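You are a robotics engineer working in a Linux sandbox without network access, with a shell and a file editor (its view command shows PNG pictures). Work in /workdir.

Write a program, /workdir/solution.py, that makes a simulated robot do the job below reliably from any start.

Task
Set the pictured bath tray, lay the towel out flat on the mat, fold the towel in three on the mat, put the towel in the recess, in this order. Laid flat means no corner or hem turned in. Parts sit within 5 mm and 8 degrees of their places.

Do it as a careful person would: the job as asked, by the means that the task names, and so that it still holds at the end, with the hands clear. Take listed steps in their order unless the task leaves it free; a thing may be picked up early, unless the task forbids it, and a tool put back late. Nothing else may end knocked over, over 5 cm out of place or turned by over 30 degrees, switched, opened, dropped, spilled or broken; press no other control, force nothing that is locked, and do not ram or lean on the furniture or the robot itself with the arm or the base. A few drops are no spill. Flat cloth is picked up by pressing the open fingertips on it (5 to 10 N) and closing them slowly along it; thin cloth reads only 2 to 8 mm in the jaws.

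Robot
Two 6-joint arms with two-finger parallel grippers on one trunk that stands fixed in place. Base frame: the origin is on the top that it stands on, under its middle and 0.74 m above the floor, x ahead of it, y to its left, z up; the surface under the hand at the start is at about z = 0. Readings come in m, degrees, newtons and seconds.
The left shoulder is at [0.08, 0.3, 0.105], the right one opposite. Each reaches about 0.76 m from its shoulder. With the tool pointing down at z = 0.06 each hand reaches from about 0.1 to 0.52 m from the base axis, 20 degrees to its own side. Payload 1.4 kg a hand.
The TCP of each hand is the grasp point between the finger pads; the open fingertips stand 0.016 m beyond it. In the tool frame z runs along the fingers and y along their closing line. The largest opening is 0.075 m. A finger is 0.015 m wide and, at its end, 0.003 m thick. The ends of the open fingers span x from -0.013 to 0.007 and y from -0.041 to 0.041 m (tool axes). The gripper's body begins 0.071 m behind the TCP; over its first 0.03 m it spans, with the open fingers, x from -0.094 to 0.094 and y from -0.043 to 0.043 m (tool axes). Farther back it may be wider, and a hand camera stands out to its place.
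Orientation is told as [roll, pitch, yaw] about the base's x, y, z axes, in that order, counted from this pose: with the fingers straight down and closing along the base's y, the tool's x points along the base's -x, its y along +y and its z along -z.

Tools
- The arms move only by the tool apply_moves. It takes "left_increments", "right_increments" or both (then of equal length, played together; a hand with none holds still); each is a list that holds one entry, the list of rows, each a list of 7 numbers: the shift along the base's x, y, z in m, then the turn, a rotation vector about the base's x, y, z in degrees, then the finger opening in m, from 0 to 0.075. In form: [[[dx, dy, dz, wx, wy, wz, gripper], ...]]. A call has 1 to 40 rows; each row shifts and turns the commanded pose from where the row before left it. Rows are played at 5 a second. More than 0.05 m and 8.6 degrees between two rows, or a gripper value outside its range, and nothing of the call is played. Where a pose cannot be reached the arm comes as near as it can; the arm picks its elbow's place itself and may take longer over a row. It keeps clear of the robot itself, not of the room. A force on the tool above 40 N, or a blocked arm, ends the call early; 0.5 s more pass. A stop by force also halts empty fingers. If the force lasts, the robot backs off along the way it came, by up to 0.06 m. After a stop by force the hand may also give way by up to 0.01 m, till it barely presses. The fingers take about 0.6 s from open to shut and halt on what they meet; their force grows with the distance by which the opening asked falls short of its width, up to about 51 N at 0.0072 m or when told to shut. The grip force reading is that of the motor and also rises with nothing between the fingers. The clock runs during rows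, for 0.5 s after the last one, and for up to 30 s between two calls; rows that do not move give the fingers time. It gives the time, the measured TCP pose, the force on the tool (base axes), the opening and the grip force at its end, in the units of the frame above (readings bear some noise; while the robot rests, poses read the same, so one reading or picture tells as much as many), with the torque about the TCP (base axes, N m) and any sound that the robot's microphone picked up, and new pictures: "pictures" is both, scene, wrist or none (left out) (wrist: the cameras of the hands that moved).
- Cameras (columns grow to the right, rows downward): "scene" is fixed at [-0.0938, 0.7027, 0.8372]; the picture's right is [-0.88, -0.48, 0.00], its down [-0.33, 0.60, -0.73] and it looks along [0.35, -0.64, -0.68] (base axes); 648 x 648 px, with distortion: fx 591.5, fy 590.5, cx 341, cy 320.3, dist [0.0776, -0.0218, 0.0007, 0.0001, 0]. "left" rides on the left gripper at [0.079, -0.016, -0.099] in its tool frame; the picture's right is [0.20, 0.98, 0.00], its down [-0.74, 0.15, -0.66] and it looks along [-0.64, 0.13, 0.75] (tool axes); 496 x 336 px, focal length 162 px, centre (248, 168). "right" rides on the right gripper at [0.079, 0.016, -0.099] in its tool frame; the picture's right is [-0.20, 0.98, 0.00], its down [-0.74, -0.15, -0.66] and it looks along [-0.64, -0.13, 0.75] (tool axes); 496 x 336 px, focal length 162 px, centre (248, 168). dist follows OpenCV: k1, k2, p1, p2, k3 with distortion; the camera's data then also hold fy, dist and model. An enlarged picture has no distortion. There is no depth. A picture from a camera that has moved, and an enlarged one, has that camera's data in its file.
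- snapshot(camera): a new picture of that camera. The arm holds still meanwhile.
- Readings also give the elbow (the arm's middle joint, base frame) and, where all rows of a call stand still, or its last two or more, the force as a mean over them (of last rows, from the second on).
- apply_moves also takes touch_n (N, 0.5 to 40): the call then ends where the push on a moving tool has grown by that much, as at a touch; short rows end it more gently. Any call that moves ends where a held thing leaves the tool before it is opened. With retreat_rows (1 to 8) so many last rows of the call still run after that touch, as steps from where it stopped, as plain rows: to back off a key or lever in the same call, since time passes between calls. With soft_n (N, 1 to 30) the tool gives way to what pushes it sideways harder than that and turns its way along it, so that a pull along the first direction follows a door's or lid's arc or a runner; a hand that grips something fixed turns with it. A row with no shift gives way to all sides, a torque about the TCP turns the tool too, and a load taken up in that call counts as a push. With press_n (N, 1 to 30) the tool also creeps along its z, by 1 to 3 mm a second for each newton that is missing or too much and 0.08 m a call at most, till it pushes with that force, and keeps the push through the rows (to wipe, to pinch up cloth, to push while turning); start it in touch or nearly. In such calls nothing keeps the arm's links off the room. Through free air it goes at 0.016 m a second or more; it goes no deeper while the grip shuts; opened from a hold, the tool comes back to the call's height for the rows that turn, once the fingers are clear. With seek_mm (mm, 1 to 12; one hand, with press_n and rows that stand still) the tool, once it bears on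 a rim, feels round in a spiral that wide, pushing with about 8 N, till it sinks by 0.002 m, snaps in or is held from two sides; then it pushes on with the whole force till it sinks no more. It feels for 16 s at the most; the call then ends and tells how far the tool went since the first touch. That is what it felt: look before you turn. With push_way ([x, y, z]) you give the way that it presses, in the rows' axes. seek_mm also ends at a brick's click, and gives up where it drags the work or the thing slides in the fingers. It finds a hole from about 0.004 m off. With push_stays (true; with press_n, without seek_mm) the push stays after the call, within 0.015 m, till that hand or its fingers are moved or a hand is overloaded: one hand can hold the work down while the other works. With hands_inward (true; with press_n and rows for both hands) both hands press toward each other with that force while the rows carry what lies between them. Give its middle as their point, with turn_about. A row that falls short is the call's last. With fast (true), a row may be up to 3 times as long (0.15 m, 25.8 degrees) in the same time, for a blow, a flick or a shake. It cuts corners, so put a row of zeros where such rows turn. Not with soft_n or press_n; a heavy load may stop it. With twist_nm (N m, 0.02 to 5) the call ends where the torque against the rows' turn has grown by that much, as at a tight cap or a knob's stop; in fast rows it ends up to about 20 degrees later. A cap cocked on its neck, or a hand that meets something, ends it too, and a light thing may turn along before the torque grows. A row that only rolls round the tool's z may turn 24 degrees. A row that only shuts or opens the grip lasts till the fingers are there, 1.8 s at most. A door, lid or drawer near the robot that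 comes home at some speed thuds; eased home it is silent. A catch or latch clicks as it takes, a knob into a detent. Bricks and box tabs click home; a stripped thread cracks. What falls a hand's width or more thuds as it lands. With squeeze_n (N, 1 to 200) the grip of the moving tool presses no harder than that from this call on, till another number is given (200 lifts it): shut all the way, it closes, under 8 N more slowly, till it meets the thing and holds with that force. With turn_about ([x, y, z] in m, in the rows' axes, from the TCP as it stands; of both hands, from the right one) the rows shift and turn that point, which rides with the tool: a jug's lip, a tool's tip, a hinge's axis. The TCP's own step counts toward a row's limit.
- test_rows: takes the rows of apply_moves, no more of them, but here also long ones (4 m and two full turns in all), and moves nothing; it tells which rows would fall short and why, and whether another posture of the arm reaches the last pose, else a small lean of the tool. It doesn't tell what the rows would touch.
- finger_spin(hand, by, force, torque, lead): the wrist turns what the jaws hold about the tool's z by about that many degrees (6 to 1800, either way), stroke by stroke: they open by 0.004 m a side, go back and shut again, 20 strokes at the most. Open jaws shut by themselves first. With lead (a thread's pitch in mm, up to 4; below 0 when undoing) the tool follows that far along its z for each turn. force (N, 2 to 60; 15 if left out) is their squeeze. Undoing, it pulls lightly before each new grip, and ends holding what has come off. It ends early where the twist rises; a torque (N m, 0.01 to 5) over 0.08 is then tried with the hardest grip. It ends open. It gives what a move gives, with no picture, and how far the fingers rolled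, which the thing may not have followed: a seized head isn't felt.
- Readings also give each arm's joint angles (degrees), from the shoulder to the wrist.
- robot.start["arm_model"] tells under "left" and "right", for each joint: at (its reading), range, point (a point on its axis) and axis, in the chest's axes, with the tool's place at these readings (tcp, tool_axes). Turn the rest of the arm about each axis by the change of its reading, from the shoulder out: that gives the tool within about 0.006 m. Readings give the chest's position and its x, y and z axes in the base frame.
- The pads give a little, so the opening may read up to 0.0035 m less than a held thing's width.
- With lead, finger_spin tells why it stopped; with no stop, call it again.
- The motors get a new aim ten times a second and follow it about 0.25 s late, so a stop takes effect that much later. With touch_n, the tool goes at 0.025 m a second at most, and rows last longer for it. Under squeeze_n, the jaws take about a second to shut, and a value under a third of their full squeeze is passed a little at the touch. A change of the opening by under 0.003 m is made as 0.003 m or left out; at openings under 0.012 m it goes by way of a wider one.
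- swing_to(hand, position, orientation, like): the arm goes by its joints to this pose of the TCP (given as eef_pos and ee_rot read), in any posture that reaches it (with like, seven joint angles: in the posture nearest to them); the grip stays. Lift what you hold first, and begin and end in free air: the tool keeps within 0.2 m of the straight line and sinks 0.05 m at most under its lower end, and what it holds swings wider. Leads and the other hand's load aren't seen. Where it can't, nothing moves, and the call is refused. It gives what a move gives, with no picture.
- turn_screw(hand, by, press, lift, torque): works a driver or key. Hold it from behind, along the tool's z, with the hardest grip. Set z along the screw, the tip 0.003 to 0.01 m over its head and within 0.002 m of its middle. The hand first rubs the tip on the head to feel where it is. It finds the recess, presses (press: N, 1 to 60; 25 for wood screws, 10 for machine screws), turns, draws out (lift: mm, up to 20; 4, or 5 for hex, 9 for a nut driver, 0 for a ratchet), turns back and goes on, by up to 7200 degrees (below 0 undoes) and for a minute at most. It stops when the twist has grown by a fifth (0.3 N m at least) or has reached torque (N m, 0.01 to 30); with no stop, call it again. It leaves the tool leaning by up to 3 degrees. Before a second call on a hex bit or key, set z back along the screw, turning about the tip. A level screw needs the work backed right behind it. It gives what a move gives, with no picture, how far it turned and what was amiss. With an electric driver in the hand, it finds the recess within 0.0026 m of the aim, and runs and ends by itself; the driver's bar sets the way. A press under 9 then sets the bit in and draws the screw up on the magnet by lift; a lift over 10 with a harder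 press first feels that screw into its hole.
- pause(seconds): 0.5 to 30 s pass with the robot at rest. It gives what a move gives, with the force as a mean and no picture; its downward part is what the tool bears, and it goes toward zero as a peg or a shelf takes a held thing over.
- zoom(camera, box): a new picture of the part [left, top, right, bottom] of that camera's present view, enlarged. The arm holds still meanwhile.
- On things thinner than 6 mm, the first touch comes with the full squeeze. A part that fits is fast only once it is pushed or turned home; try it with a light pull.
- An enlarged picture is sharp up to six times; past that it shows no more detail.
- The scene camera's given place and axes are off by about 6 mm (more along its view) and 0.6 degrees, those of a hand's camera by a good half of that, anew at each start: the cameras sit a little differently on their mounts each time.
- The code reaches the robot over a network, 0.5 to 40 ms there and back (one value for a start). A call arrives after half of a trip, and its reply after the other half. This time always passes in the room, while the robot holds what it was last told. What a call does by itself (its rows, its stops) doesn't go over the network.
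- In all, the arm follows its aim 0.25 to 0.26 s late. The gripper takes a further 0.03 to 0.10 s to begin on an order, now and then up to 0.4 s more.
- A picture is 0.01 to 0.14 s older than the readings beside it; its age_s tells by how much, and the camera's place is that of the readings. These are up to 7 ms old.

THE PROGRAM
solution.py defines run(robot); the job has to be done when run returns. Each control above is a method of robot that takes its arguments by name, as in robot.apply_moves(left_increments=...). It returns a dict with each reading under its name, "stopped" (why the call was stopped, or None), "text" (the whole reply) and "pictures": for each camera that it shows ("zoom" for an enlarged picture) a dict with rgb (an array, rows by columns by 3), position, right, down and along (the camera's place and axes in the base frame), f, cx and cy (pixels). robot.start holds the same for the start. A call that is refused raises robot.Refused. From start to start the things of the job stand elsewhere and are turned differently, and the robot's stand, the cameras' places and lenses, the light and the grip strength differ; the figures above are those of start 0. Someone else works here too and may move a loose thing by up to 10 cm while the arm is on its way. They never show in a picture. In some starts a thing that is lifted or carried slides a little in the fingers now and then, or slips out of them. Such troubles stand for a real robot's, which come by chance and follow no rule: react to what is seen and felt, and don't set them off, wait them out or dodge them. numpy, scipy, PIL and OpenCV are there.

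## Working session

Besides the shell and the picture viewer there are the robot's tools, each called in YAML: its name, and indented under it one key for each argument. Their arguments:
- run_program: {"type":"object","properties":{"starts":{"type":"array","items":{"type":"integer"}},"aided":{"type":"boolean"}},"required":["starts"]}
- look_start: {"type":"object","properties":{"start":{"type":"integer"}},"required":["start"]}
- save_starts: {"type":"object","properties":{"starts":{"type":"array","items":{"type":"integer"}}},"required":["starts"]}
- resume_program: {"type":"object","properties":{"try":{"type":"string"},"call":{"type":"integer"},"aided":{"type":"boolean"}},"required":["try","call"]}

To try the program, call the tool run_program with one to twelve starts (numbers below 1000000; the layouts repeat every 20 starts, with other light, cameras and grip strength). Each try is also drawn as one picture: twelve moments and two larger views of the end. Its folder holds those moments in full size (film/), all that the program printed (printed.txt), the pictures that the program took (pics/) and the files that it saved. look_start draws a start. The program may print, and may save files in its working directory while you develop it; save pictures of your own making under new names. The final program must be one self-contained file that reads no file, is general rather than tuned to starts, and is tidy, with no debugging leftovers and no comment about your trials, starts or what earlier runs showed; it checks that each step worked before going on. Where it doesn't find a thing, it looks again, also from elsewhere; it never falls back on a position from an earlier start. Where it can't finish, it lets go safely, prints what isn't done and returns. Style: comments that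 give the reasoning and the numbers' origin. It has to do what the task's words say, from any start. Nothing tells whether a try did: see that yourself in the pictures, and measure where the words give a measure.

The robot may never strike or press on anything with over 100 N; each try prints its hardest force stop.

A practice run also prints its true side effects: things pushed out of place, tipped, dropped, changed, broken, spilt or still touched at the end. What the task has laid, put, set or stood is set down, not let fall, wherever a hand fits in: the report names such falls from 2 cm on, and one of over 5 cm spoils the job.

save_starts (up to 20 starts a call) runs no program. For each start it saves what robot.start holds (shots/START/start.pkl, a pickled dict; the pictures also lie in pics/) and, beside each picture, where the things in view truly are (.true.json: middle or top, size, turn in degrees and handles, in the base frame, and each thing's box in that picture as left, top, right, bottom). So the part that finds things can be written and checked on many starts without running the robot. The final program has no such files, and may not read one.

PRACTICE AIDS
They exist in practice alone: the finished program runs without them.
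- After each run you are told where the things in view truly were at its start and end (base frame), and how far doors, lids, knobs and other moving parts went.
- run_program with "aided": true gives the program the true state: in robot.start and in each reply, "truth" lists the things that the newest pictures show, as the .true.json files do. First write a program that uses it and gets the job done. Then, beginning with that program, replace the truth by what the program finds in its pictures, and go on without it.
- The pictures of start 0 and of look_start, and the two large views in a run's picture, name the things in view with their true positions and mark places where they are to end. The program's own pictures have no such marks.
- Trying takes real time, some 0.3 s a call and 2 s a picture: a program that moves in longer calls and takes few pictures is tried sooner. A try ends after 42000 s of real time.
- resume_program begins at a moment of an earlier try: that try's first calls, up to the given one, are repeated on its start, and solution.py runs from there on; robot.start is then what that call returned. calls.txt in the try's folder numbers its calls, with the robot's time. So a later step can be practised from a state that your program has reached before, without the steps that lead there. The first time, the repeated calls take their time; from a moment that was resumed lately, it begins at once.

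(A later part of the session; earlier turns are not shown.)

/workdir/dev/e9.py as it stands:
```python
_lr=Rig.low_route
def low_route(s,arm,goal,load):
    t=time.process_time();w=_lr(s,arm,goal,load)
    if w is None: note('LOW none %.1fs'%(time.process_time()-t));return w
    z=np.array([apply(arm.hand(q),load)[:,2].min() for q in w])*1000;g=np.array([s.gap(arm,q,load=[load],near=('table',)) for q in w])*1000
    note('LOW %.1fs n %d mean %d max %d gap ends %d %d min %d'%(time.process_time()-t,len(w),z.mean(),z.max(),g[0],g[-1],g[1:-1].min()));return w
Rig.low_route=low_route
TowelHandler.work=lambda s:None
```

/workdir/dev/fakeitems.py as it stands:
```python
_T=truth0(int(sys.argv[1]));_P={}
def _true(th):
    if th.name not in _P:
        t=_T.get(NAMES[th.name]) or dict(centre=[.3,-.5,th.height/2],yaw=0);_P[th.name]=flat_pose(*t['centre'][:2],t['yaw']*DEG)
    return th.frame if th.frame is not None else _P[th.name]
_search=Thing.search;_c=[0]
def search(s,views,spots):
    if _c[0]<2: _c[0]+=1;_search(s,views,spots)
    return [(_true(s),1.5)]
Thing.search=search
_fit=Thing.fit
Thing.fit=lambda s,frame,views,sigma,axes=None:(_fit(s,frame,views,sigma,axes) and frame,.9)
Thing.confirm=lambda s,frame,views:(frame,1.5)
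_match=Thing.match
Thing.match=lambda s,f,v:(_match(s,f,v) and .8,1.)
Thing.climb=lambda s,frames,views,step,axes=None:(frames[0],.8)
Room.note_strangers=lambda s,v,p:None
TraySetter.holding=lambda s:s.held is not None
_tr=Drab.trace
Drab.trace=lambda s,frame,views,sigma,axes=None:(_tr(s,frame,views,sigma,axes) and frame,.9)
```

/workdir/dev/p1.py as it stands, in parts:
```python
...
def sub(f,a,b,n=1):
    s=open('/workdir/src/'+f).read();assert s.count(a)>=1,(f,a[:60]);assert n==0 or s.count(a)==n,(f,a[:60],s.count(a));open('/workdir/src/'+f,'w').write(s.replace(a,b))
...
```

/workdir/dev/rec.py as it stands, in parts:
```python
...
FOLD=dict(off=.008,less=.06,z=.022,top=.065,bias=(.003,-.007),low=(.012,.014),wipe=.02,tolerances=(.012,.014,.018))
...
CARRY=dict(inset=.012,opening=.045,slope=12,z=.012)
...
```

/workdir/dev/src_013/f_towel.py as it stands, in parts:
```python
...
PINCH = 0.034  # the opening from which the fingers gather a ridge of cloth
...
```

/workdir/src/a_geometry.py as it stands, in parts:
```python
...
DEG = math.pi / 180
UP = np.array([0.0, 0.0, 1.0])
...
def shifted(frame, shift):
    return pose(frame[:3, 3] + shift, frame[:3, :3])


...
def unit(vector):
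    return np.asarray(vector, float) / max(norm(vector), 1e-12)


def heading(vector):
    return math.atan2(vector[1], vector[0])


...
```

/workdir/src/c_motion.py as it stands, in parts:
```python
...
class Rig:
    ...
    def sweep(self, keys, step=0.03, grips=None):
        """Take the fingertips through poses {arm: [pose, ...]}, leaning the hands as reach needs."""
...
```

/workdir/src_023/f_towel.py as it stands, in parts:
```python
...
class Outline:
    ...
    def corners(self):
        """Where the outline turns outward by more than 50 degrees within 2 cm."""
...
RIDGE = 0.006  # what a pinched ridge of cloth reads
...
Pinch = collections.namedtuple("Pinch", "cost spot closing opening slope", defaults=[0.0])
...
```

```bash
cd /workdir; head -380 src/f_towel.py
```

```text
# ---------------------------------------------------------------- seeing the towel

TOWEL = 0.295  # its side, as measured on the mat
CLOTH = 0.004  # its thickness
FOLDED = TOWEL / 3 + 2 * CLOTH  # its width when folded in three

# A corner of the outline: its place, its number along the outline, its angle, the ways of
# the two edges that leave it, and how likely it is a corner of the towel itself.
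Corner = collections.namedtuple("Corner", "place index angle edges trust")


class Outline:
    """The towel's outline at height z, from pictures taken from above."""

    CELL, STEP = 0.001, 0.002  # the sizes of the map's cells and of the steps along the outline

    def __init__(self, looks, mat, z):
        """`looks` are pairs of a whole picture and an enlargement of it."""
        self.z, grid = z, table_grid((0.0, 0.8), (-0.4, 0.85), self.CELL) + z * UP
        on_strip = apply(inverse(mat), grid)[..., 0] < -MAT_HALF - 0.005
        blue = np.full(grid.shape[:2], np.nan)
        for views in looks:
            seen = np.full(grid.shape[:2], np.nan)
            for view in views:
                pixels = view.project(grid)
                shown = view.shows(pixels)
                towel, light = (view.sample(pixels, view.looks(look)) for look in (like_towel, lightness))
                # The strip that the robot stands on is as blue as the towel, but darker by a third or more.
                sure = light[shown & ~on_strip & (towel > 0.5)]
                towel *= ~on_strip | (light > (np.median(sure) if len(sure) else 0.0) - 0.22)
                seen = np.where(shown, towel, seen)
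            blue = np.fmin(blue, seen)  # what stands up spreads in each picture, but to different sides
        mask = cv2.morphologyEx((blue > 0.5).astype(np.uint8), cv2.MORPH_OPEN, np.ones((3, 3)))
        mask = cv2.morphologyEx(mask, cv2.MORPH_CLOSE, np.ones((5, 5)))
        patches = cv2.connectedComponents(mask)[1]
        largest = np.bincount(patches[~on_strip & (mask > 0)], minlength=1).argmax()
        contours, _ = cv2.findContours(mask * (patches == largest), cv2.RETR_EXTERNAL, cv2.CHAIN_APPROX_NONE)
        contour = max(contours, key=cv2.contourArea, default=np.zeros((1, 1, 2), np.int32))
        self.area = cv2.contourArea(contour) * self.CELL ** 2
        self.found = self.area > 0.003
        if self.found:
            columns, rows = contour[:, 0].T
            unseen = cv2.dilate(np.isnan(blue).astype(np.uint8), np.ones((7, 7)))
            self.cut = grid[rows, columns][unseen[rows, columns] > 0] * [1, 1, 0]  # where only the sight of it ends
            self.whole = len(self.cut) < 10
            points = ndimage.gaussian_filter1d(grid[rows, columns] * [1, 1, 0], 1.5, axis=0, mode="wrap")
            anticlockwise = np.cross(points, np.roll(points, -1, axis=0))[:, 2].sum() > 0
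            self.points = along_outline(points if anticlockwise else points[::-1], self.STEP)[0]
            moments = cv2.moments(contour)
            self.middle = grid[round(moments["m01"] / moments["m00"]), round(moments["m10"] / moments["m00"])] * [1, 1, 0]
            self.fit_box(heading(mat[:3, 0]))

    def fit_box(self, yaw):
        """The smallest rectangle round it, with its x axis nearest to this heading."""
        turn = wrap(cv2.minAreaRect((1000 * self.points[:, :2]).astype(np.float32))[2] * DEG - yaw, 90 * DEG)
        local = self.points @ rot((yaw + turn) * UP)
        low, high = local.min(axis=0), local.max(axis=0)
        self.box = flat_pose(0, 0, yaw + turn) @ pose((low + high) / 2)
        self.size = (high - low)[:2]
        self.fill = self.area / self.size.prod()
        self.quad = {signs: self.square_corner(signs) for signs in itertools.product((-1, 1), repeat=2)}
        self.blunt = cdist(list(self.quad.values()), self.points).min(axis=1).max()  # a corner turned in shows here
        self.shortest = min(norm(self.quad[x, y] - self.quad[-y, x]) for x, y in self.quad)  # and a wrinkled hem here

    def square_corner(self, signs):
        """Where the two edges meet that run toward a corner of the box, each fitted from 1.5 to 6 cm off."""
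        local = apply(inverse(self.box), self.points)[:, :2] * signs
        tip = local[local.sum(axis=1).argmax()]
        lines = []
        for axis in (0, 1):
            back, aside = (tip - local)[:, 1 - axis], abs(tip - local)[:, axis]
            edge = local[(back > 0.015) & (back < 0.06) & (aside < 0.012 + 0.5 * back)]
            lines.append(np.polyfit(edge[:, 1 - axis], edge[:, axis], 1) if len(edge) > 5 else (0, tip[axis]))
        (a, b), (c, d) = lines
        return apply(self.box, [*(np.linalg.solve([[1, -a], [-c, 1]], [b, d]) * signs), 0])

    def stretch(self, first, count):
        """So many steps of the outline from a point on; backward if negative."""
        return self.points[(first + np.sign(count) * np.arange(abs(count) + 1)) % len(self.points)]

    def corners(self):
        """Where the outline turns outward by more than 50 degrees within 2 cm."""
        back, ahead = (np.roll(self.points, k, axis=0) - self.points for k in (10, -10))
        angles = (np.arctan2(back[:, 1], back[:, 0]) - np.arctan2(ahead[:, 1], ahead[:, 0])) % (2 * math.pi)
        corners = []
        for k in np.flatnonzero((angles == ndimage.minimum_filter1d(angles, 21, mode="wrap")) & (angles < 130 * DEG)):
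            sides = [self.stretch(k, count) for count in (25, -25)]
            edges = [unit(side[17] - side[3]) for side in sides]
            angle = math.acos(edges[0] @ edges[1])
            # A real corner is square with straight hems where it lies flat, and pointed where it curls.
            square = math.exp(-((angle / DEG - 87) / 16) ** 2 - (max(map(bow, sides)) / 0.005) ** 2)
            trust = max(square, np.interp(angle / DEG, (60, 95, 125), (0.65, 0.45, 0.15)))
            seen = cdist([self.points[k]], self.cut).min(initial=1) > 0.006
            corners.append(Corner(self.points[k], k, angle, edges, trust if seen else 0.1))
        return corners

    def hem(self, one, other):
        """The shorter stretch of outline between two corners."""
        return self.stretch(one.index, round(wrap(other.index - one.index, len(self.points))))

    def hem_corner(self, signs):
        """A corner of a towel that lies about square."""
        place = self.quad[signs]
        edges = [unit(self.quad[other] - place) for other in ((-signs[0], signs[1]), (signs[0], -signs[1]))]
        return Corner(place, None, 90 * DEG, edges, 1.0)

    def agrees(self, view):
        """Whether a picture shows the towel's edge about where the outline has it; deep shade hides much of it."""
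        inward = np.cross(UP, np.gradient(self.points, axis=0)) / self.STEP
        inner, outer = (view.project(self.points + side * 0.01 * inward + self.z * UP) for side in (1, -1))
        shown = view.shows(inner) & view.shows(outer) & (view.depth(self.points) > 0.05)
        inside, outside = (view.sample(pixels, view.looks(like_towel))[shown] > 0.5 for pixels in (inner, outer))
        return shown.sum() < 60 or np.mean(inside & ~outside) > 0.25


def bow(points):
    """How far a line of points strays from the straight line between its ends."""
    return abs(np.cross(unit(points[-1] - points[0]), points - points[0])[:, 2]).max()


# ---------------------------------------------------------------- pinching the towel

RIDGE = 0.006  # what a pinched ridge of cloth reads
DOWN = [0, 0, -1]
# Out of the cameras' way, with the hands above all that stands on the table (degrees).
REST = {"left": (-35, -15, 90, 80, 90, 0), "right": (0, -15, 90, 80, 90, 0)}

# A way to pinch: its cost, the spot between the fingertips, the heading of the closing line,
# the opening, and how steeply the closing line rises along its heading.
Pinch = collections.namedtuple("Pinch", "cost spot closing opening slope", defaults=[0.0])


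def corner_pinches(corner, toward, opening):
    """Ways to pinch a corner, the hem toward this place being the one that is to be held.

    Flat cloth buckles best when the fingers close along a hem; a curled point is gripped across."""
    hem, side = sorted(corner.edges, key=lambda edge: -edge @ (toward - corner.place))
    if corner.angle < 68 * DEG:
        middle = unit(hem + side)
        spot = corner.place + np.clip(0.012 / math.tan(corner.angle / 2), 0.022, 0.036) * opening / PINCH * middle
        return [Pinch(0.0, spot, heading(middle) + 90 * DEG, opening), Pinch(0.9, spot, heading(middle), opening)]
    return [Pinch(cost, corner.place + (opening / 2 + 0.005) * along + 0.015 * other, heading(along), opening)
            for cost, along, other in ((0.0, hem, side), (0.5, side, hem))]


def yaw_of(tool):
    """The yaw of a tool whose closing line is about level."""
    return heading(tool[:3, 1]) - 90 * DEG


def upright(tool, z, shift=0.0):
    """The tool with its fingers straight down, and their tips shifted and at this height."""
    return tips_at((tips_of(tool) + shift) * [1, 1, 0] + z * UP, tool_axes(yaw_of(tool)))


class ClothHands:
    """Both hands' ways of looking at cloth, pinching it, carrying it and letting it go.

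    A plan is {arm: (pose, pinch)}. A stage is {arm: pose}, and stages are passed in their order."""

    def __init__(self, rig):
        self.rig, self.mat = rig, rig.survey.mat
        self.arms = self.left, self.right = rig.arms
        self.sides = {self.left: 1, self.right: -1}
        self.expected = apply(self.mat, [0, 2 * MAT_HALF, 0])  # where to look first: beside the mat
        self.misses, self.doubted = 0, False
        self.last, self.failed = [], []  # the poses of the last pinch, and of those that led to trouble

    @property
    def opening(self):
        """After a miss, every other pinch gathers more cloth."""
        return PINCH if self.misses % 2 == 0 else 0.048

    def rest(self, arm):
        return np.radians(REST[arm.name])

    def floor(self, place):
        """The height of what the cloth lies on at a place."""
        local = apply(inverse(self.rig.survey.tray), place)[:2]
        if (abs(local - [0, RECESS_Y]) < RECESS_HALF - 0.008).all():
            return RECESS_FLOOR
        return TRAY_TOP if (abs(local) < TRAY_HALF + 0.005).all() else 0.0

    def look(self, z=CLOTH):
        """The towel's outline. It looks again from other sides while a part is hidden, and elsewhere if it sees none."""
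        rig, arm = self.rig, self.left
        places = [apply(self.mat, place) for place in ([0, 0, 0], [0, 0.45, 0], [0, -0.25, 0], [-0.15, 0.2, 0], [0.1, 0.6, 0])]
        covers = [apply(rig.survey.tray, CARD), *(thing.corners() for thing in rig.room.things.values())]
        looks, rim = [], rectangle((0, 0), (0.17, 0.17), 0.0, 0.085, 0.0)[:, :3]
        for _ in range(10):
            try:
                if abs(self.right.q - self.rest(self.right)).max() > 3 * DEG:
                    rig.travel(self.right, self.rest(self.right))
                view = rig.look_at(arm, self.expected + rim, 0.42, 85 * DEG, [view for view, _ in looks])
            except Trouble as trouble:
                self.recover(trouble)
                continue
            looks.append([each.without(covers) for each in (view, rig.look_closer(arm, view, self.expected + 1.15 * rim))])
            outline = Outline(looks, rig.survey.mat, z)
            if outline.found:
                self.expected = outline.middle
                if outline.whole or len(looks) == 3:
                    note('TOWEL', view.fitted, len(looks), outline.whole, round(outline.area / TOWEL ** 2, 3), 'size', outline.size, 'fill', round(outline.fill, 3), 'blunt', round(outline.blunt, 4), 'short', round(outline.shortest, 3), 'at', outline.box[:2, 3], round(heading(outline.box[:3, 0]) / DEG), towel_truth(rig))
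                    return outline
            elif places:
                self.expected, looks = places.pop(0), []
        raise Trouble("the towel was not found")

    # -- planning

    def gap(self, arm, q, width, beside=None):
        """The arm's clearance from all but what its fingers bear on; the other arm rests unless told otherwise."""
        near = ("table", "tray") if self.floor(tips_of(arm.hand(q))) == TRAY_TOP else ("table",)
        return self.rig.gap(arm, q, width, beside=self.rest(self.rig.other(arm)) if beside is None else beside, near=near)

    def pinch_poses(self, arm, pinches):
        """(cost, pose, pinch) for the ways in which an arm can do these pinches, the cheapest first.

        Both fingertips must bear on the table, so the hand leans only about its closing line."""
        options = []
        for pinch, side, off in itertools.product(pinches, (-90, 90), (0, -12, 12, -24, 24)):
            for tilt in sorted(range(-44, 45, 4), key=abs):
                axes = tool_axes(pinch.closing + (side + off) * DEG, tilt * DEG)
                axes = rot(pinch.slope * level(pinch.closing - 90 * DEG)) @ axes
                tool = pose(pinch.spot + self.floor(pinch.spot) * UP - axes @ bearing_edge(tilt * DEG), axes)
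                low, high = (arm.solve(shifted(tool, z * UP), 5 * DEG) for z in (-0.01, 0.03))
                if low is not None and high is not None and min(arm.own_gap(q, pinch.opening) for q in (low, high)) > 0.003:
                    if self.gap(arm, arm.solve(tool, 0.0), pinch.opening) > 0:
                        repeats = sum(norm((tool - old)[:3] * [1, 1, 1, 10]) < 0.4 for old in self.failed)
                        cost = pinch.cost + abs(off) / 30 + (tilt / 35) ** 2 + strain(arm, low) / 2 + repeats
                        options.append((cost, tool, pinch))
                    break
        return sorted(options, key=lambda option: option[0])

    def clear(self, stages):
        """Whether the arms reach all these stages, and keep clear of the room and of each other there."""
        for stage in stages:
            postures = {arm: leaning(arm, tool, strict=True) for arm, tool in stage.items()}
            if any(q is None for q in postures.values()):
                return False
            if any(self.gap(arm, q, PINCH, postures.get(self.rig.other(arm))) < 0 for arm, q in postures.items()):
                return False
        return True

    def plan(self, pinches, judge):
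        """The cheapest way for the hands to do one of their pinches {arm: pinches} and go on from there.

        judge(tools) gives the cost of going on, and its stages. Returns cost and plan, or infinity and None."""
        ranked = []
        for options in itertools.product(*(self.pinch_poses(arm, pinches[arm])[:12] for arm in pinches)):
            tools = {arm: option[1] for arm, option in zip(pinches, options)}
            cost, later = judge(tools)
            hovers = {arm: shifted(tool, 0.1 * UP) for arm, tool in tools.items()}
            ranked.append((cost + sum(option[0] for option in options), options, [tools, hovers, *later[::-1]]))
        for cost, options, stages in sorted(ranked, key=lambda entry: entry[0])[:40]:
            if self.clear(stages):
                return cost, {arm: option[1:] for arm, option in zip(pinches, options)}
        return math.inf, None

    # -- doing

    @staticmethod
    def giving_way(tools, gathered):
        """How far each of two hands has to shift as it closes, so that its inner finger stays put."""
        middle = np.mean([tips_of(tool) for tool in tools.values()], axis=0)
        return {arm: gathered[arm] / 2 * (unit(middle - tips_of(tool)) @ tool[:3, 1]) * tool[:3, 1]
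                for arm, tool in tools.items()}

    def stroke(self, shifts, widths, **options):
        """Work the fingers through these openings {arm: five of them} while the hands shift."""
        paths = {arm: [straight(arm, shifted(arm.hand(), shift))(share) for share in np.linspace(0.2, 1, 5)]
                 for arm, shift in shifts.items()}
        self.rig.move({arm: [q for q in path if q is not None] for arm, path in paths.items()}, widths, **options)

    def pinch(self, plan, outline):
        """Pinch up the cloth as planned. Returns the hands' poses."""
        rig, tools = self.rig, {arm: tool for arm, (tool, _) in plan.items()}
        self.last = list(tools.values())
        note('pinch', {a.name: (p.spot[:2], round(yaw_of(T) / DEG), round(math.acos(-T[2, 2]) / DEG), p.cost, p.opening) for a, (T, p) in plan.items()})
        rig.travel_together({arm: leaning(arm, shifted(tools[arm], 0.1 * UP)) if arm in plan else self.rest(arm)
                             for arm in self.arms})
        rig.set_grip({arm: pinch.opening for arm, (_, pinch) in plan.items()})
        # A fresh overview has just confirmed a towel that was doubted, so it is not doubted twice running.
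        self.doubted = not any([outline.agrees(rig.look(arm)) for arm in plan]) and not self.doubted
        if self.doubted:
            self.last = []
            raise Trouble("the towel is no longer where it was")
        rig.sweep({arm: [shifted(tool, 0.03 * UP)] for arm, tool in tools.items()})
        low = {arm: shifted(tool, (outline.z + 0.007) * UP) for arm, tool in tools.items()}
        rig.slide(low)
        rig.settle(low, 0.002)
        rig.move({arm: [] for arm in plan}, rest=9, press_n=7, push_way=DOWN)
        state(rig, 'pressed')
        self.stroke(self.giving_way(tools, {arm: pinch.opening - RIDGE for arm, (_, pinch) in plan.items()}),
                    {arm: np.linspace(0.8, 0, 5) * pinch.opening for arm, (_, pinch) in plan.items()},
                    squeeze_n=200, press_n=7, push_way=DOWN)
        state(rig, 'shut')
        self.check_hold(plan)
        held = {arm: tips_at(tips_of(arm.hand()), tool[:3, :3]) for arm, tool in tools.items()}
        self.unload(plan)
        state(rig, 'unloaded')
        return held

    def unload(self, arms):
        """Pressing leaves the command some 2 cm under the table; only a move that ends in free air shows how far."""
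        self.rig.sweep({arm: [shifted(arm.hand(), 0.03 * UP)] for arm in arms}, 0.02)

    def check_hold(self, arms):
        if min(arm.width for arm in arms) < 0.0015:
            self.misses += 1
            raise Trouble("the fingers have no hold on the towel")

    def haul(self, stages, step=0.025):
        """Pass the stages with the cloth in the fingers."""
        self.rig.sweep({arm: [stage[arm] for stage in stages] for arm in stages[0]}, step)
        self.check_hold(stages[0])

    def release(self, plan, stage, smooth=False):
        """Let go at this stage, giving the cloth back the room that the pinch took, and rise.

        To smooth it, the fingers bear on it lightly as they open, which undoes the pinch's ridge."""
        rig, press = self.rig, {"press_n": 4, "push_way": DOWN} if smooth else {}
        rig.settle({arm: arm.hand(leaning(arm, tool)) for arm, tool in stage.items()}, 0.002 if smooth else 0.005)
        if smooth:
            rig.move({arm: [] for arm in plan}, rest=4, **press)
        state(rig, 'down')
        widths = {arm: np.linspace(RIDGE, pinch.opening + 0.005 * smooth, 6)[1:] for arm, (_, pinch) in plan.items()}
        self.stroke(self.giving_way({arm: arm.hand() for arm in plan}, {arm: RIDGE - widths[arm][-1] for arm in plan}),
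                    widths, **press)
        state(rig, 'released')
        if smooth:
            self.unload(plan)
        self.rise(plan)

    def rise(self, arms):
        self.rig.sweep({arm: [shifted(arm.hand(), (z - tips_of(arm.hand())[2]) * UP) for z in (0.07, 0.12)] for arm in arms})

    def recover(self, trouble):
        print(f"Trying again: {trouble}.")
        note('TROUBLE', trouble)
        self.failed, self.last = self.failed[-6:] + self.last, []
        self.let_go()

    def let_go(self):
        """Put down whatever cloth is still held, open the fingers and raise the hands."""
        holding = [arm for arm in self.arms if arm.grip < RIDGE and arm.width > 0.0015]
        for arms in (holding, holding[:1], holding[1:]):  # together if that can be done
            lows = {arm: self.floor(tips_of(arm.hand())) + 0.015 for arm in arms}
            lows = {arm: [upright(arm.hand(), z)] for arm, z in lows.items() if tips_of(arm.hand())[2] > z + 0.012}
            if lows:
                with excused():
                    self.rig.sweep(lows, 0.025)
        for arm in self.arms:
            if tips_of(arm.hand())[2] < 0.11 or arm in holding:
                with excused():
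                    self.rig.set_grip({arm: max(arm.grip, PINCH)}, rest=1)
                    self.unload([arm])
                    self.rise([arm])


# ---------------------------------------------------------------- spreading, folding and carrying

class TowelHandler(ClothHands):
    """Spreads the towel, folds it and carries it to the recess, judging each step by its outline."""

    def __init__(self, rig):
        super().__init__(rig)
        # Some of the room that the mat leaves round the towel is used to bring it where both arms reach
        # best; there is little to spare between the card at the far side, the left arm's foot and the tray.
        self.target = self.mat @ pose(np.clip(apply(inverse(self.mat), [0.352, 0.06, 0]), [-0.01, -0.008, 0], [0.004, 0.01, 0]))

    def drag(self, outline, routes):
        """Pull the towel by a corner along the first possible route (places on the mat), so that it unrolls."""
        for route in routes:
            stops = apply(self.mat, [[x, y, 0.04] for x, y in route])
            way, options = unit((stops[-1] - outline.middle) * [1, 1, 0]), []

            def stages(tools, stops=stops):
```

```bash
cd /workdir; tail -n +381 src/f_towel.py
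```

```text
                (arm, tool), = tools.items()
                keys = [upright(tool, 0.1 if self.floor(tips_of(tool)) else 0.04)]
                for stop in stops:
                    bearing = arm.bearing(stop)
                    keys.append(tips_at(stop, tool_axes(bearing + np.clip(wrap(yaw_of(tool) - bearing), -1.3, 1.3))))
                return [{arm: key} for key in (*keys, upright(keys[-1], 0.008))]

            for corner, arm in itertools.product(outline.corners(), self.arms):
                lead = unit(corner.place - outline.middle) @ way
                options.append((2.5 * (1 - corner.trust) + 3 * (1 - lead) + (arm is self.right), corner, arm))
            best = (math.inf, None)
            for cost, corner, arm in sorted(options, key=lambda option: option[0]):
                if cost < best[0] and self.sides[arm] * apply(inverse(self.mat), corner.place)[1] > -0.2:
                    extra, plan = self.plan({arm: corner_pinches(corner, outline.middle, self.opening)},
                                            lambda tools: (0, stages(tools)))
                    best = min(best, (cost + extra, plan), key=lambda entry: entry[0])
            if best[1]:
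                keys = stages(self.pinch(best[1], outline))
                self.haul(keys[:1])
                self.haul(keys[1:])
                self.release(best[1], keys[-1], smooth=True)
                self.expected = stops[-1] * [1, 1, 0] - 0.17 * way
                return
        raise Trouble("no corner of the towel is in reach")

    def lay_stages(self, tools, side, span, insets, hang=0.1, reach=TOWEL / 2):
        """From the pinch up into the air (three stages), to a place `hang` short of the target's middle,
        and down to a hem that lies `reach` beyond it on this side (1: far). Insets tell how far
        inside its corner each hand holds.

        The hands are well under way when the free hem touches down, or it would be tucked under. They
        sink on an arc within the cloth's length, and tow it only at the end, which draws it smooth."""
        across = tips_of(tools[self.left]) - tips_of(tools[self.right])
        turn = wrap(heading(self.target[:3, 1]) - heading(across))
        # A short span leaves it open on which side the rest hangs, so it keeps away from the tray.
        middle = (insets[self.right][1] - insets[self.left][1]) / 2 + max((TOWEL - span) / 2 - 0.04, 0)
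        start, touch = -side * hang, TOWEL - np.mean([inset[0] for inset in insets.values()])
        keys, twist = {}, 0.0
        for arm in self.arms:
            yaw = np.clip(wrap(yaw_of(tools[arm]) + turn), *sorted(self.sides[arm] * np.radians([-100, 50])))
            twist += abs(wrap(yaw_of(tools[arm]) + turn - yaw))
            end = side * (reach - insets[arm][0])
            profile = [(-side * 0.085, 0.34)] + [(start + share * (end - start), touch + z) for share, z in (
                (0, 0.04), (0, 0.012), (0.12, -0.008), (0.34, -0.05), (0.57, -0.105), (0.76, -0.165), (0.91, -0.22))]
            keys[arm] = [upright(tools[arm], 0.05)] + [
                tips_at(apply(self.target, [x, middle + self.sides[arm] * span / 2, z]), tool_axes(yaw))
                for x, z in (*profile, (end, 0.015), (end, 0.007))]
        centre = sum(tips_of(key) for arm in self.arms for key in keys[arm][:2]) / 4
        for arm in self.arms:  # halfway up, the hem has made half of its turn
            place = centre + self.sides[arm] * span / 2 * level(heading(across) + turn / 2)
            keys[arm].insert(1, tips_at(place, between(*keys[arm][:2], 0.5)[:3, :3]))
        return [dict(zip(self.arms, poses)) for poses in zip(*keys.values())], twist

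    def plan_lay(self, outline, preferred):
        """The best pair of corners by which to hang the towel up and lay it out, or None."""
        corners, pairs = outline.corners(), []
        for one, other in itertools.permutations(corners, 2):
            across, hem = one.place - other.place, outline.hem(one, other)
            if not 0.13 < norm(across) < TOWEL + 0.03 or across @ self.target[:3, 1] < -0.2 * norm(across):
                continue
            # Neighbouring corners are a hem's length apart along the outline, and no other lies between.
            worth = one.trust * other.trust * np.interp(norm(across), (0.13, 0.29), (0.35, 1))
            worth *= np.interp(len(hem) * outline.STEP, (0.2, 0.285, 0.34, 0.5), (0.5, 1, 1, 0.35))
            for corner in corners:
                if cdist([corner.place], hem[5:-5]).min() == 0:
                    worth *= 1 - 0.7 * corner.trust
            taut = bow(hem) < 0.012 and norm(across) > TOWEL - 0.015
            side = 1 if np.cross(across, outline.middle - one.place)[2] > 0 else -1
            cost = -2 * math.log(worth) - taut - 1.5 * (side == preferred)
            pairs.append((cost, one, other, side, taut))
        best = (math.inf, None)
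        for cost, one, other, side, taut in sorted(pairs, key=lambda pair: pair[0])[:8]:
            def judge(tools, side=side):
                span = norm(tips_of(tools[self.left]) - tips_of(tools[self.right])) - 0.02
                stages, twist = self.lay_stages(tools, side, span, dict.fromkeys(self.arms, (0.015, 0)))
                return 1.5 * twist, stages

            if cost < best[0]:
                extra, plan = self.plan({self.left: corner_pinches(one, other.place, self.opening),
                                         self.right: corner_pinches(other, one.place, self.opening)}, judge)
                note('  pair', one.place[:2], round(one.angle / DEG), round(one.trust, 2), other.place[:2], round(other.angle / DEG), round(other.trust, 2), side, taut, round(cost, 1), round(extra, 1))
                if cost + 0.6 * extra < best[0]:
                    best = (cost + 0.6 * extra, (plan, {self.left: one.place, self.right: other.place}, side, taut))
        return best[1]

    def lay(self, outline, plan, corners, side, taut):
        """Hang the towel up by two corners, so that its folds fall out, and lay it out on the mat."""
        along, insets = unit(corners[self.left] - corners[self.right]), {}
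        for arm, (tool, pinch) in plan.items():  # the cloth leaves the pinch at the inner finger
            ways = np.array([side * np.cross(UP, along), -self.sides[arm] * along])
            inset = ways @ (pinch.spot - corners[arm]) + (pinch.opening - RIDGE) / 2 * abs(ways @ tool[:3, 1])
            insets[arm] = np.clip(inset, 0.01, 0.045)
        tools = self.pinch(plan, outline)
        span = norm(tips_of(tools[self.left]) - tips_of(tools[self.right]))
        stages, _ = self.lay_stages(tools, side, span, insets)
        self.haul(stages[:1])
        self.haul(stages[1:3], 0.03)
        state(self.rig, 'up')
        if not taut:  # the left hand pulls lightly till the hem between the hands is straight
            self.rig.move({self.left: []}, rest=20, press_n=2.5, push_way=self.target[:3, 1].tolist())
            state(self.rig, 'taut')
            self.check_hold(plan)
            span = norm(tips_of(self.left.hand()) - tips_of(self.right.hand())) - 0.004
        # The longer the way, the smoother it lies; on the far side it has to hang clear of the card.
        for hang in np.arange(0.175 if side > 0 else 0.145, 0.099, -0.015):
            if self.clear(self.lay_stages(tools, side, span, insets, hang)[0][3:6]):
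                break
        for reach in TOWEL / 2 + np.array([0.024, 0.012, 0.0]):
            stages, _ = self.lay_stages(tools, side, span, insets, hang, reach)
            if self.clear(stages[-2:]):
                break
        note('span', round(span, 3), taut, side, round(reach, 3), 'hang', round(hang, 3))
        self.haul(stages[3:4])
        self.rig.move({arm: [] for arm in plan}, rest=6)  # till it hangs still
        peek(self.rig, 'hang')
        self.haul(stages[4:5])
        self.haul(stages[5:])
        self.release(plan, stages[-1], smooth=True)
        self.expected = self.target[:3, 3]

    def plan_tow(self, outline, tucked):
        """A plan to draw a nearly flat towel smooth and square onto the target, and its stages; or None.

        It is towed by the hem that has more room before it. Pleats take up as much of the run as the
        towel falls short, a tucked hem twice as much, and 12 mm more set the other hem moving."""
        side = -1 if apply(inverse(self.target), outline.middle)[0] > 0 else 1
        corners = {arm: outline.hem_corner((side, self.sides[arm])) for arm in self.arms}
        hem = (corners[self.left].place + corners[self.right].place) / 2
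        local = {arm: apply(inverse(self.target), corner.place) for arm, corner in corners.items()}
        ahead = max(side * place[0] for place in local.values())
        line = max(TOWEL / 2, ahead + (1 + tucked) * max(TOWEL - outline.size[0], 0) + 0.012)
        line = min(line, MAT_HALF - 0.008 - side * apply(inverse(self.mat), self.target[:3, 3])[0])
        slack = np.clip(TOWEL - 0.006 - norm(local[self.left] - local[self.right]), 0, 0.03)
        pinches = {arm: corner_pinches(corner, hem, self.opening) for arm, corner in corners.items()}
        for end in np.arange(line, ahead + 0.004, -0.012)[:3]:
            # The rest of the cloth follows a sideways pull only as far as it is also drawn along.
            aside = np.clip(-(local[self.left] + local[self.right])[1] / 2, *(end - ahead) * np.array([-0.4, 0.4]))
            shifts = {arm: self.target[:3, :3] @ [side * end - place[0], aside + self.sides[arm] * slack / 2, 0]
                      for arm, place in local.items()}

            def stages(tools, shifts=shifts):
                return [{arm: upright(tool, z, share * shifts[arm]) for arm, tool in tools.items()}
                        for share, z in ((0, 0.02), (0.7, 0.025), (1, 0.015), (1, 0.007))]

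            _, plan = self.plan(pinches, lambda tools: (0, stages(tools)))
            if plan:
                note('tow', side, tucked, {a.name: s[:2] for a, s in shifts.items()}, round(slack, 3))
                return plan, stages
        return None

    def tow(self, outline, plan, stages):
        keys = stages(self.pinch(plan, outline))
        self.haul(keys, 0.012)
        self.release(plan, keys[-1], smooth=True)

    def lies_square(self, outline):
        """Whether the outline is about the whole square, with every corner out, in line with the mat."""
        aside = abs(apply(inverse(self.rig.survey.mat), outline.points)[:, 1]).max()
        askew = abs(wrap(heading(outline.box[:3, 0]) - heading(self.mat[:3, 0])))
        return outline.area > 0.84 * TOWEL ** 2 and outline.blunt < 0.008 and aside < MAT_HALF and askew < 12 * DEG

    @staticmethod
    def is_smooth(outline):
        """Whether nothing is turned in, and there is no more than a ripple.

        The least that stays turned in is about 25 mm: that takes 8 % off the area, or 10 mm off a corner."""
        return outline.area > 0.955 * TOWEL ** 2 and outline.shortest > TOWEL - 0.023 and outline.blunt < 0.007

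    def is_flat(self, outline):
        on_mat = inside_rectangle(outline.points, self.rig.survey.places[3:], np.full(2, MAT_HALF)).min() > 0
        return on_mat and self.lies_square(outline) and self.is_smooth(outline)

    def spread(self):
        """Work the towel till it lies flat on the mat, with both hems in reach. Returns its outline."""
        sides, areas, tows = [], [], 0  # the lays since the last drag, and the tows since the last lay
        for rounds_left in range(17, -1, -1):
            outline = self.look()
            if self.is_flat(outline) and all(self.plan_fold(outline, side, 0.095)[0] for side in (1, -1)):
                return outline
            if rounds_left == 0:
                raise Trouble("the towel could not be laid out flat")
            aside = apply(inverse(self.target), outline.middle)[1]
            away = norm(outline.middle - self.target[:3, 3]) > 0.17
            stuck = len(areas) >= 3 and outline.area < 1.03 * max(areas[-3:-1]) and outline.area < 0.85 * TOWEL ** 2
            square, smooth = self.lies_square(outline), self.is_smooth(outline)
            # The hem that hung freely has its true corners out, so it is taken next. But if a square
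            # towel is short, that hem is likely tucked, and the other one gets a second turn.
            preferred = -1 if not sides else sides[-1] if square and sides[-2:] != 2 * sides[-1:] else -sides[-1]
            try:
                if square and tows < 2 + 2 * smooth and (tow := self.plan_tow(outline, tows == 1 and not smooth)):
                    tows += 1
                    self.tow(outline, *tow)
                elif not away and not stuck and (lay := self.plan_lay(outline, preferred)):
                    sides, areas, tows = [*sides, lay[2]], [*areas, outline.area], 0
                    self.lay(outline, *lay)
                else:
                    # Coming along the mat's diagonal, the towel trails with its sides along the mat's.
                    s, sides, areas = np.sign(aside), [], []
                    onto = [[(-0.06, 0.06 * s), (0.115, -0.135 * s)], [(0, -0.12 * s)], [(0, -0.04 * s)]]
                    self.drag(outline, onto if away else [[(-0.03, 0.42)], [(0.08, 0.25)]])
            except Trouble as trouble:
                self.recover(trouble)

    # -- folding and carrying

    def plan_fold(self, outline, side, flap):
        """A plan to turn the far (1) or near (-1) hem over so that a flap of this width is folded in,
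        and its stages; the last one only makes sure that the hands can go 5 cm farther.

        The fingers close across the hem, the outer one starting just off it: that stands the hem up
        between them, whereas a ridge along it would fall back as a pleat."""
        way = -side * outline.box[:3, 0]
        corners = {arm: outline.quad[side, self.sides[arm]] for arm in self.arms}
        hem = sum(corners.values()) / 2

        def stages(tools):
            # An arc round the fold, whose radius is a little less than the cloth that the fingers leave free.
            end = 2 * flap - FOLD['less']
            profile = [(flap - 0.058, 0.035), (flap - 0.035, 0.056), (flap - 0.003, FOLD['top']), ((flap + end) / 2 + 0.005, 0.05),
                       (end, FOLD['z']), (end + 0.05, FOLD['z'])]
            return [{arm: upright(tool, outline.z + z, (gone - (tips_of(tool) - corners[arm]) @ way) * way)
                     for arm, tool in tools.items()} for gone, z in profile]

        pinches = {arm: [Pinch(cost, corner + inset * unit(hem - corner) + (self.opening / 2 - FOLD['off']) * way, heading(way), self.opening)
                         for cost, inset in ((0.0, 0.021), (0.7, 0.038))] for arm, corner in corners.items()}
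        return self.plan(pinches, lambda tools: (0, stages(tools)))[1], stages

    def width_beside(self, arm, outline):
        """How wide the towel is now at this hand's end of the fold, or NaN."""
        view, half = self.rig.look(arm), outline.size / 2
        grid = table_grid((-half[0] - 0.035, half[0] + 0.035), (half[1] - 0.07, half[1] - 0.01), 0.001)
        grid = apply(outline.box, grid[:, ::3] * [1, self.sides[arm], 1] + outline.z * UP)
        pixels = view.project(grid)
        shown = view.shows(pixels) & (apply(inverse(self.mat), grid)[..., 0] > -MAT_HALF)
        blue = ndimage.binary_opening(shown & (view.sample(pixels, view.looks(like_towel)) > 0.5), np.ones((4, 2)))
        ends = []
        for lines, seen in ((blue, shown), (blue[::-1], shown[::-1])):
            first = lines.argmax(axis=0)  # an end counts where the mat shows just beyond it
            sure = (first >= 3) & seen[first - 3, np.arange(len(first))]
            ends.append(np.median(first[sure]) if sure.sum() > 3 else math.nan)
        return 0.001 * (len(grid) - sum(ends))

    def turn_over(self, outline, side, width):
        """Take a hem over the towel till that is only so wide.

        The fingers hold some 25 mm of cloth, and the pinch and the bend take up an uncertain
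        amount. So the hands stop short, and go on by what their cameras measure."""
        way = -side * outline.box[:3, 0]
        plan, stages = self.plan_fold(outline, side, outline.size[0] - width)
        if plan is None:
            raise Trouble("the hem to be folded is out of reach")
        note('fold', side, round(outline.size[0], 3), round(width, 3))
        *keys, _ = stages(self.pinch(plan, outline))
        self.haul(keys, 0.02)
        stage, gone = keys[-1], np.zeros(2)
        for _ in range(4):
            widths = np.array([self.width_beside(arm, outline) for arm in plan])
            note('  widths', widths, 'gone', gone, [(tips_of(a.hand()) * 1000).round() for a in plan])
            # The fold rolls on by half the hands' way; a camera that sees nothing goes by the other.
            steps = 1.8 * (np.where(np.isnan(widths), widths[::-1], widths) - width - FOLD['bias'][side < 0])
            steps = np.clip(np.where(np.isnan(steps), 0.025 - gone, steps), 0, np.minimum(0.04, 0.075 - gone))
            if steps.max() < 0.006:
                break
            stage, gone = {arm: shifted(stage[arm], step * way) for arm, step in zip(plan, steps)}, gone + steps
            self.haul([stage], 0.012)
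        peek(self.rig, 'folded')
        # The hem stands upright between the fingers. As they open, the rear one stays behind it, and then tips it over.
        low = {arm: shifted(tool, (FOLD['low'][side < 0] - FOLD['z']) * UP) for arm, tool in stage.items()}
        self.rig.sweep({arm: [tool] for arm, tool in low.items()}, 0.012)
        self.rig.settle({arm: arm.hand(leaning(arm, tool)) for arm, tool in low.items()}, 0.003)
        state(self.rig, 'down')
        self.stroke(dict.fromkeys(plan, (PINCH - RIDGE) / 2 * way), dict.fromkeys(plan, np.linspace(RIDGE, PINCH, 6)[1:]))
        if FOLD['wipe']:
            self.rig.sweep({arm: [shifted(tool, ((PINCH - RIDGE) / 2 + FOLD['wipe']) * way)] for arm, tool in low.items()}, 0.012)
        state(self.rig, 'released')
        peek(self.rig, 'opened')
        self.rise(plan)

    def fold(self, outline, tolerance):
        """Fold the far third in and the near third over it. Returns the outline."""
        for side, layers in ((1, 2), (-1, 3)):
            # The first flap is left 3 mm short of a third; the second fold has to go round
            # its hem, and must not leave the second flap overhanging.
            before = outline.size[0]
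            width = 0.2 if side > 0 else max(TOWEL - before + 0.004, before / 2 + 0.003)
            for _ in range(4):
                try:
                    self.turn_over(outline, side, width)
                except Trouble as trouble:
                    self.recover(trouble)
                outline = self.look(layers * CLOTH)
                if abs(outline.size[0] - before) > 0.012 or outline.fill < 0.93:  # else it is untouched
                    break
            if not (self.is_strip(outline, 0.202, tolerance + 0.006) if side > 0 else self.is_strip(outline, FOLDED, tolerance)):
                raise Trouble("a fold did not come out straight")
        return outline

    @staticmethod
    def is_strip(outline, width, tolerance):
        """Whether the outline is a neat rectangle of the towel's length and of this width."""
        length = outline.size.max()
        return (abs(length - TOWEL - 0.004) < 1.5 * tolerance and abs(outline.area / TOWEL - width + 0.003) < tolerance
                and outline.size.min() < width + 1.5 * tolerance)

    def carry(self, outline):
        """Take the folded towel by both ends and lay it lengthwise into the recess."""
        rig, best = self.rig, (math.inf, None, None)
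        lengthwise = 0 if outline.size[1] > outline.size[0] else 90
        for spin, turn in itertools.product((lengthwise, lengthwise + 180), (90, -90)):
            box, goal = outline.box @ flat_pose(0, 0, spin * DEG), rig.survey.tray @ flat_pose(0, RECESS_Y + 0.003, turn * DEG)
            if box[1, 1] < -0.5 or box[:3, 1] @ goal[:3, 1] < -0.5:  # the arms would cross
                continue
            # The outer finger starts off the end and lower than the inner one, to gather all the layers.
            # Where the tray's rim leaves no room for that, it starts on the very end.
            pinches = {arm: [Pinch(cost, apply(box, [0, self.sides[arm] * (outline.size.max() / 2 - inset), 0]),
                                   heading(-self.sides[arm] * box[:3, 1]), CARRY['opening'], CARRY['slope'] * DEG)
                             for cost, inset in ((0.0, 0.012), (0.5, 0.018), (1.5, 0.024), (3.0, 0.032))] for arm in self.arms}

            def stages(tools, box=box, goal=goal):
                heights = [(0, 0.05), *((share, 0.085) for share in np.linspace(0.1, 1, 6)), (1, 0.05), (1, RECESS_FLOOR + CARRY['z'])]
                return [{arm: between(box, goal, share) @ inverse(box) @ upright(tool, z) for arm, tool in tools.items()}
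                        for share, z in heights]

            cost, plan = self.plan(pinches, lambda tools: (0, stages(tools)))
            if plan:  # hands that need not lean at the end lay it down the best
                ends = stages({arm: tool for arm, (tool, _) in plan.items()})[-1]
                cost += sum((1 + arm.hand(leaning(arm, end))[2, 2]) * 8 for arm, end in ends.items())
                note('  carry', turn, round(cost, 1))
                best = min(best, (cost, plan, stages), key=lambda entry: entry[0])
        _, plan, stages = best
        if plan is None:
            raise Trouble("the folded towel is out of reach")
        keys = stages(self.pinch(plan, outline))
        self.haul(keys[:1], 0.015)
        peek(rig, 'lifted')
        self.haul(keys[1:-1])
        for arm in plan:
            rig.look(arm)  # the tray's edges correct the arm's model for this posture
        self.haul(keys[-1:], 0.012)
        self.release(plan, keys[-1])
        self.expected = apply(rig.survey.tray, [0, RECESS_Y, 0])

    def in_recess(self, outline):
        local = apply(inverse(self.rig.survey.tray), outline.points)[:, :2]
        return (abs(local - [0, RECESS_Y]) < RECESS_HALF + 0.001).all()

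    def stow(self, outline, tolerance):
        """Carry the folded towel till it lies in the recess, and still lies folded there."""
        for _ in range(4):
            try:
                self.carry(outline)
            except Trouble as trouble:
                self.recover(trouble)
            outline = self.look(self.floor(self.expected) + 3 * CLOTH)
            if not self.is_strip(outline, FOLDED, tolerance + 0.004):
                raise Trouble("the folds have come apart")
            if self.in_recess(outline):
                return
        raise Trouble("the towel does not go into the recess")

    def work(self):
        """All three steps; where one comes out badly, the towel is spread out anew, and judged a little less strictly."""
        for tolerance in FOLD['tolerances']:
            outline = self.spread()
            note('FLAT')
            try:
                outline = self.fold(outline, tolerance)
                note('FOLDED')
                return self.stow(outline, tolerance)
            except Trouble as trouble:
                self.recover(trouble)
        raise Trouble("the towel could not be folded and put into the recess")
```

```bash
cd /workdir/dev; cat > ed7.py <<'EOF'
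from p1 import *
f='f_towel.py'
sub(f,"""            end = 2 * flap - FOLD['less']
            profile = [(flap - 0.058, 0.035), (flap - 0.035, 0.056), (flap - 0.003, FOLD['top']), ((flap + end) / 2 + 0.005, 0.05),
                       (end, FOLD['z']), (end + 0.05, FOLD['z'])]""","""            end = 2 * flap - 0.06
            profile = [(flap - 0.058, 0.035), (flap - 0.035, 0.056), (flap - 0.003, 0.065),
                       ((flap + end) / 2 + 0.005, 0.05), (end, FOLDING_HEIGHT), (end + 0.05, FOLDING_HEIGHT)]""")
sub(f,"""        pinches = {arm: [Pinch(cost, corner + inset * unit(hem - corner) + (self.opening / 2 - FOLD['off']) * way, heading(way), self.opening)
                         for cost, inset in ((0.0, 0.021), (0.7, 0.038))] for arm, corner in corners.items()}""","""        inward = (self.opening / 2 - 0.008) * way
        pinches = {arm: [Pinch(cost, corner + inset * unit(hem - corner) + inward, heading(way), self.opening)
                         for cost, inset in ((0.0, 0.021), (0.7, 0.038))] for arm, corner in corners.items()}""")
sub(f,"""        stage, gone = keys[-1], np.zeros(2)
""","""        # On letting go, the first fold gives a little toward the middle; the second, round two layers, away from it.
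        stage, gone, aim = keys[-1], np.zeros(2), width + (0.003 if side > 0 else -0.007)
""")
sub(f,"""- width - FOLD['bias'][side < 0])""","""- aim)""")
sub(f,"""        low = {arm: shifted(tool, (FOLD['low'][side < 0] - FOLD['z']) * UP) for arm, tool in stage.items()}""","""        low = {arm: shifted(tool, ((0.012 if side > 0 else 0.014) - FOLDING_HEIGHT) * UP) for arm, tool in stage.items()}""")
sub(f,"""        if FOLD['wipe']:
            self.rig.sweep({arm: [shifted(tool, ((PINCH - RIDGE) / 2 + FOLD['wipe']) * way)] for arm, tool in low.items()}, 0.012)""","""        self.rig.sweep({arm: [shifted(tool, ((PINCH - RIDGE) / 2 + 0.02) * way)] for arm, tool in low.items()}, 0.012)""")
sub(f,"""CARRY['opening'], CARRY['slope'] * DEG)""","""0.045, 12 * DEG)""")
sub(f,"""RECESS_FLOOR + CARRY['z'])]""","""RECESS_FLOOR + 0.012)]""")
sub(f,"""in FOLD['tolerances']:""","""in (0.012, 0.014, 0.018):""")
sub(f,"""# ---------------------------------------------------------------- spreading, folding and carrying

""","""# ---------------------------------------------------------------- spreading, folding and carrying

FOLDING_HEIGHT = 0.022  # the fingertips' height over the cloth as a fold rolls on; the hem hangs about 1 cm lower


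""")
EOF
python3 ed7.py; grep -n "FOLD\[\|CARRY" ../src/*.py; sed -i '/^FOLD=dict/d;/^CARRY=dict/d' rec.py; grep -n "FOLD\b\|CARRY" fakecloth.py e8.py e9.py e10.py
```

```text
(no output)
```

```bash
cd /workdir/dev; python3 - <<'EOF'
from p1 import *
f='f_towel.py'
sub(f,"On letting go, the first fold gives a little toward the middle; the second, round two layers, away from it.","Let go, the first fold reads about 3 mm narrower than when held; the second, round two layers, 7 mm wider.")
sub(f,"the fingertips' height over the cloth as a fold rolls on; the hem hangs about 1 cm lower","of the fingertips over the cloth while a fold rolls on, so that the held hem clears it")
EOF
timeout 280 python3 dry.py 5 /workdir/dev/e8.py /workdir/dev/fakecloth.py /workdir/dev/fakeitems.py 2>&1 | tail -4 | cut -c1-160; cd ..; python3 dev/build.py dev/e8.py; rm -rf src_025; cp -r src src_025
```

```text
[319 362s] released l: tip[ 487. -181.   25.] F[0, 0, 0] w0.045 r: tip[ 219. -183.   18.] F[0, 0, 0] w0.045
[324 375s] TOWEL True 1 True 0.358 size [0.297 0.105] fill 1.0 blunt 0.001 short 0.105 at [ 0.356 -0.188] 0 | open 0.26 top 0.082 (559,435,3) (565,324,3) (464,2
[324 375s] TOWEL DONE True
cpu 36.173156661
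3119 lines
```

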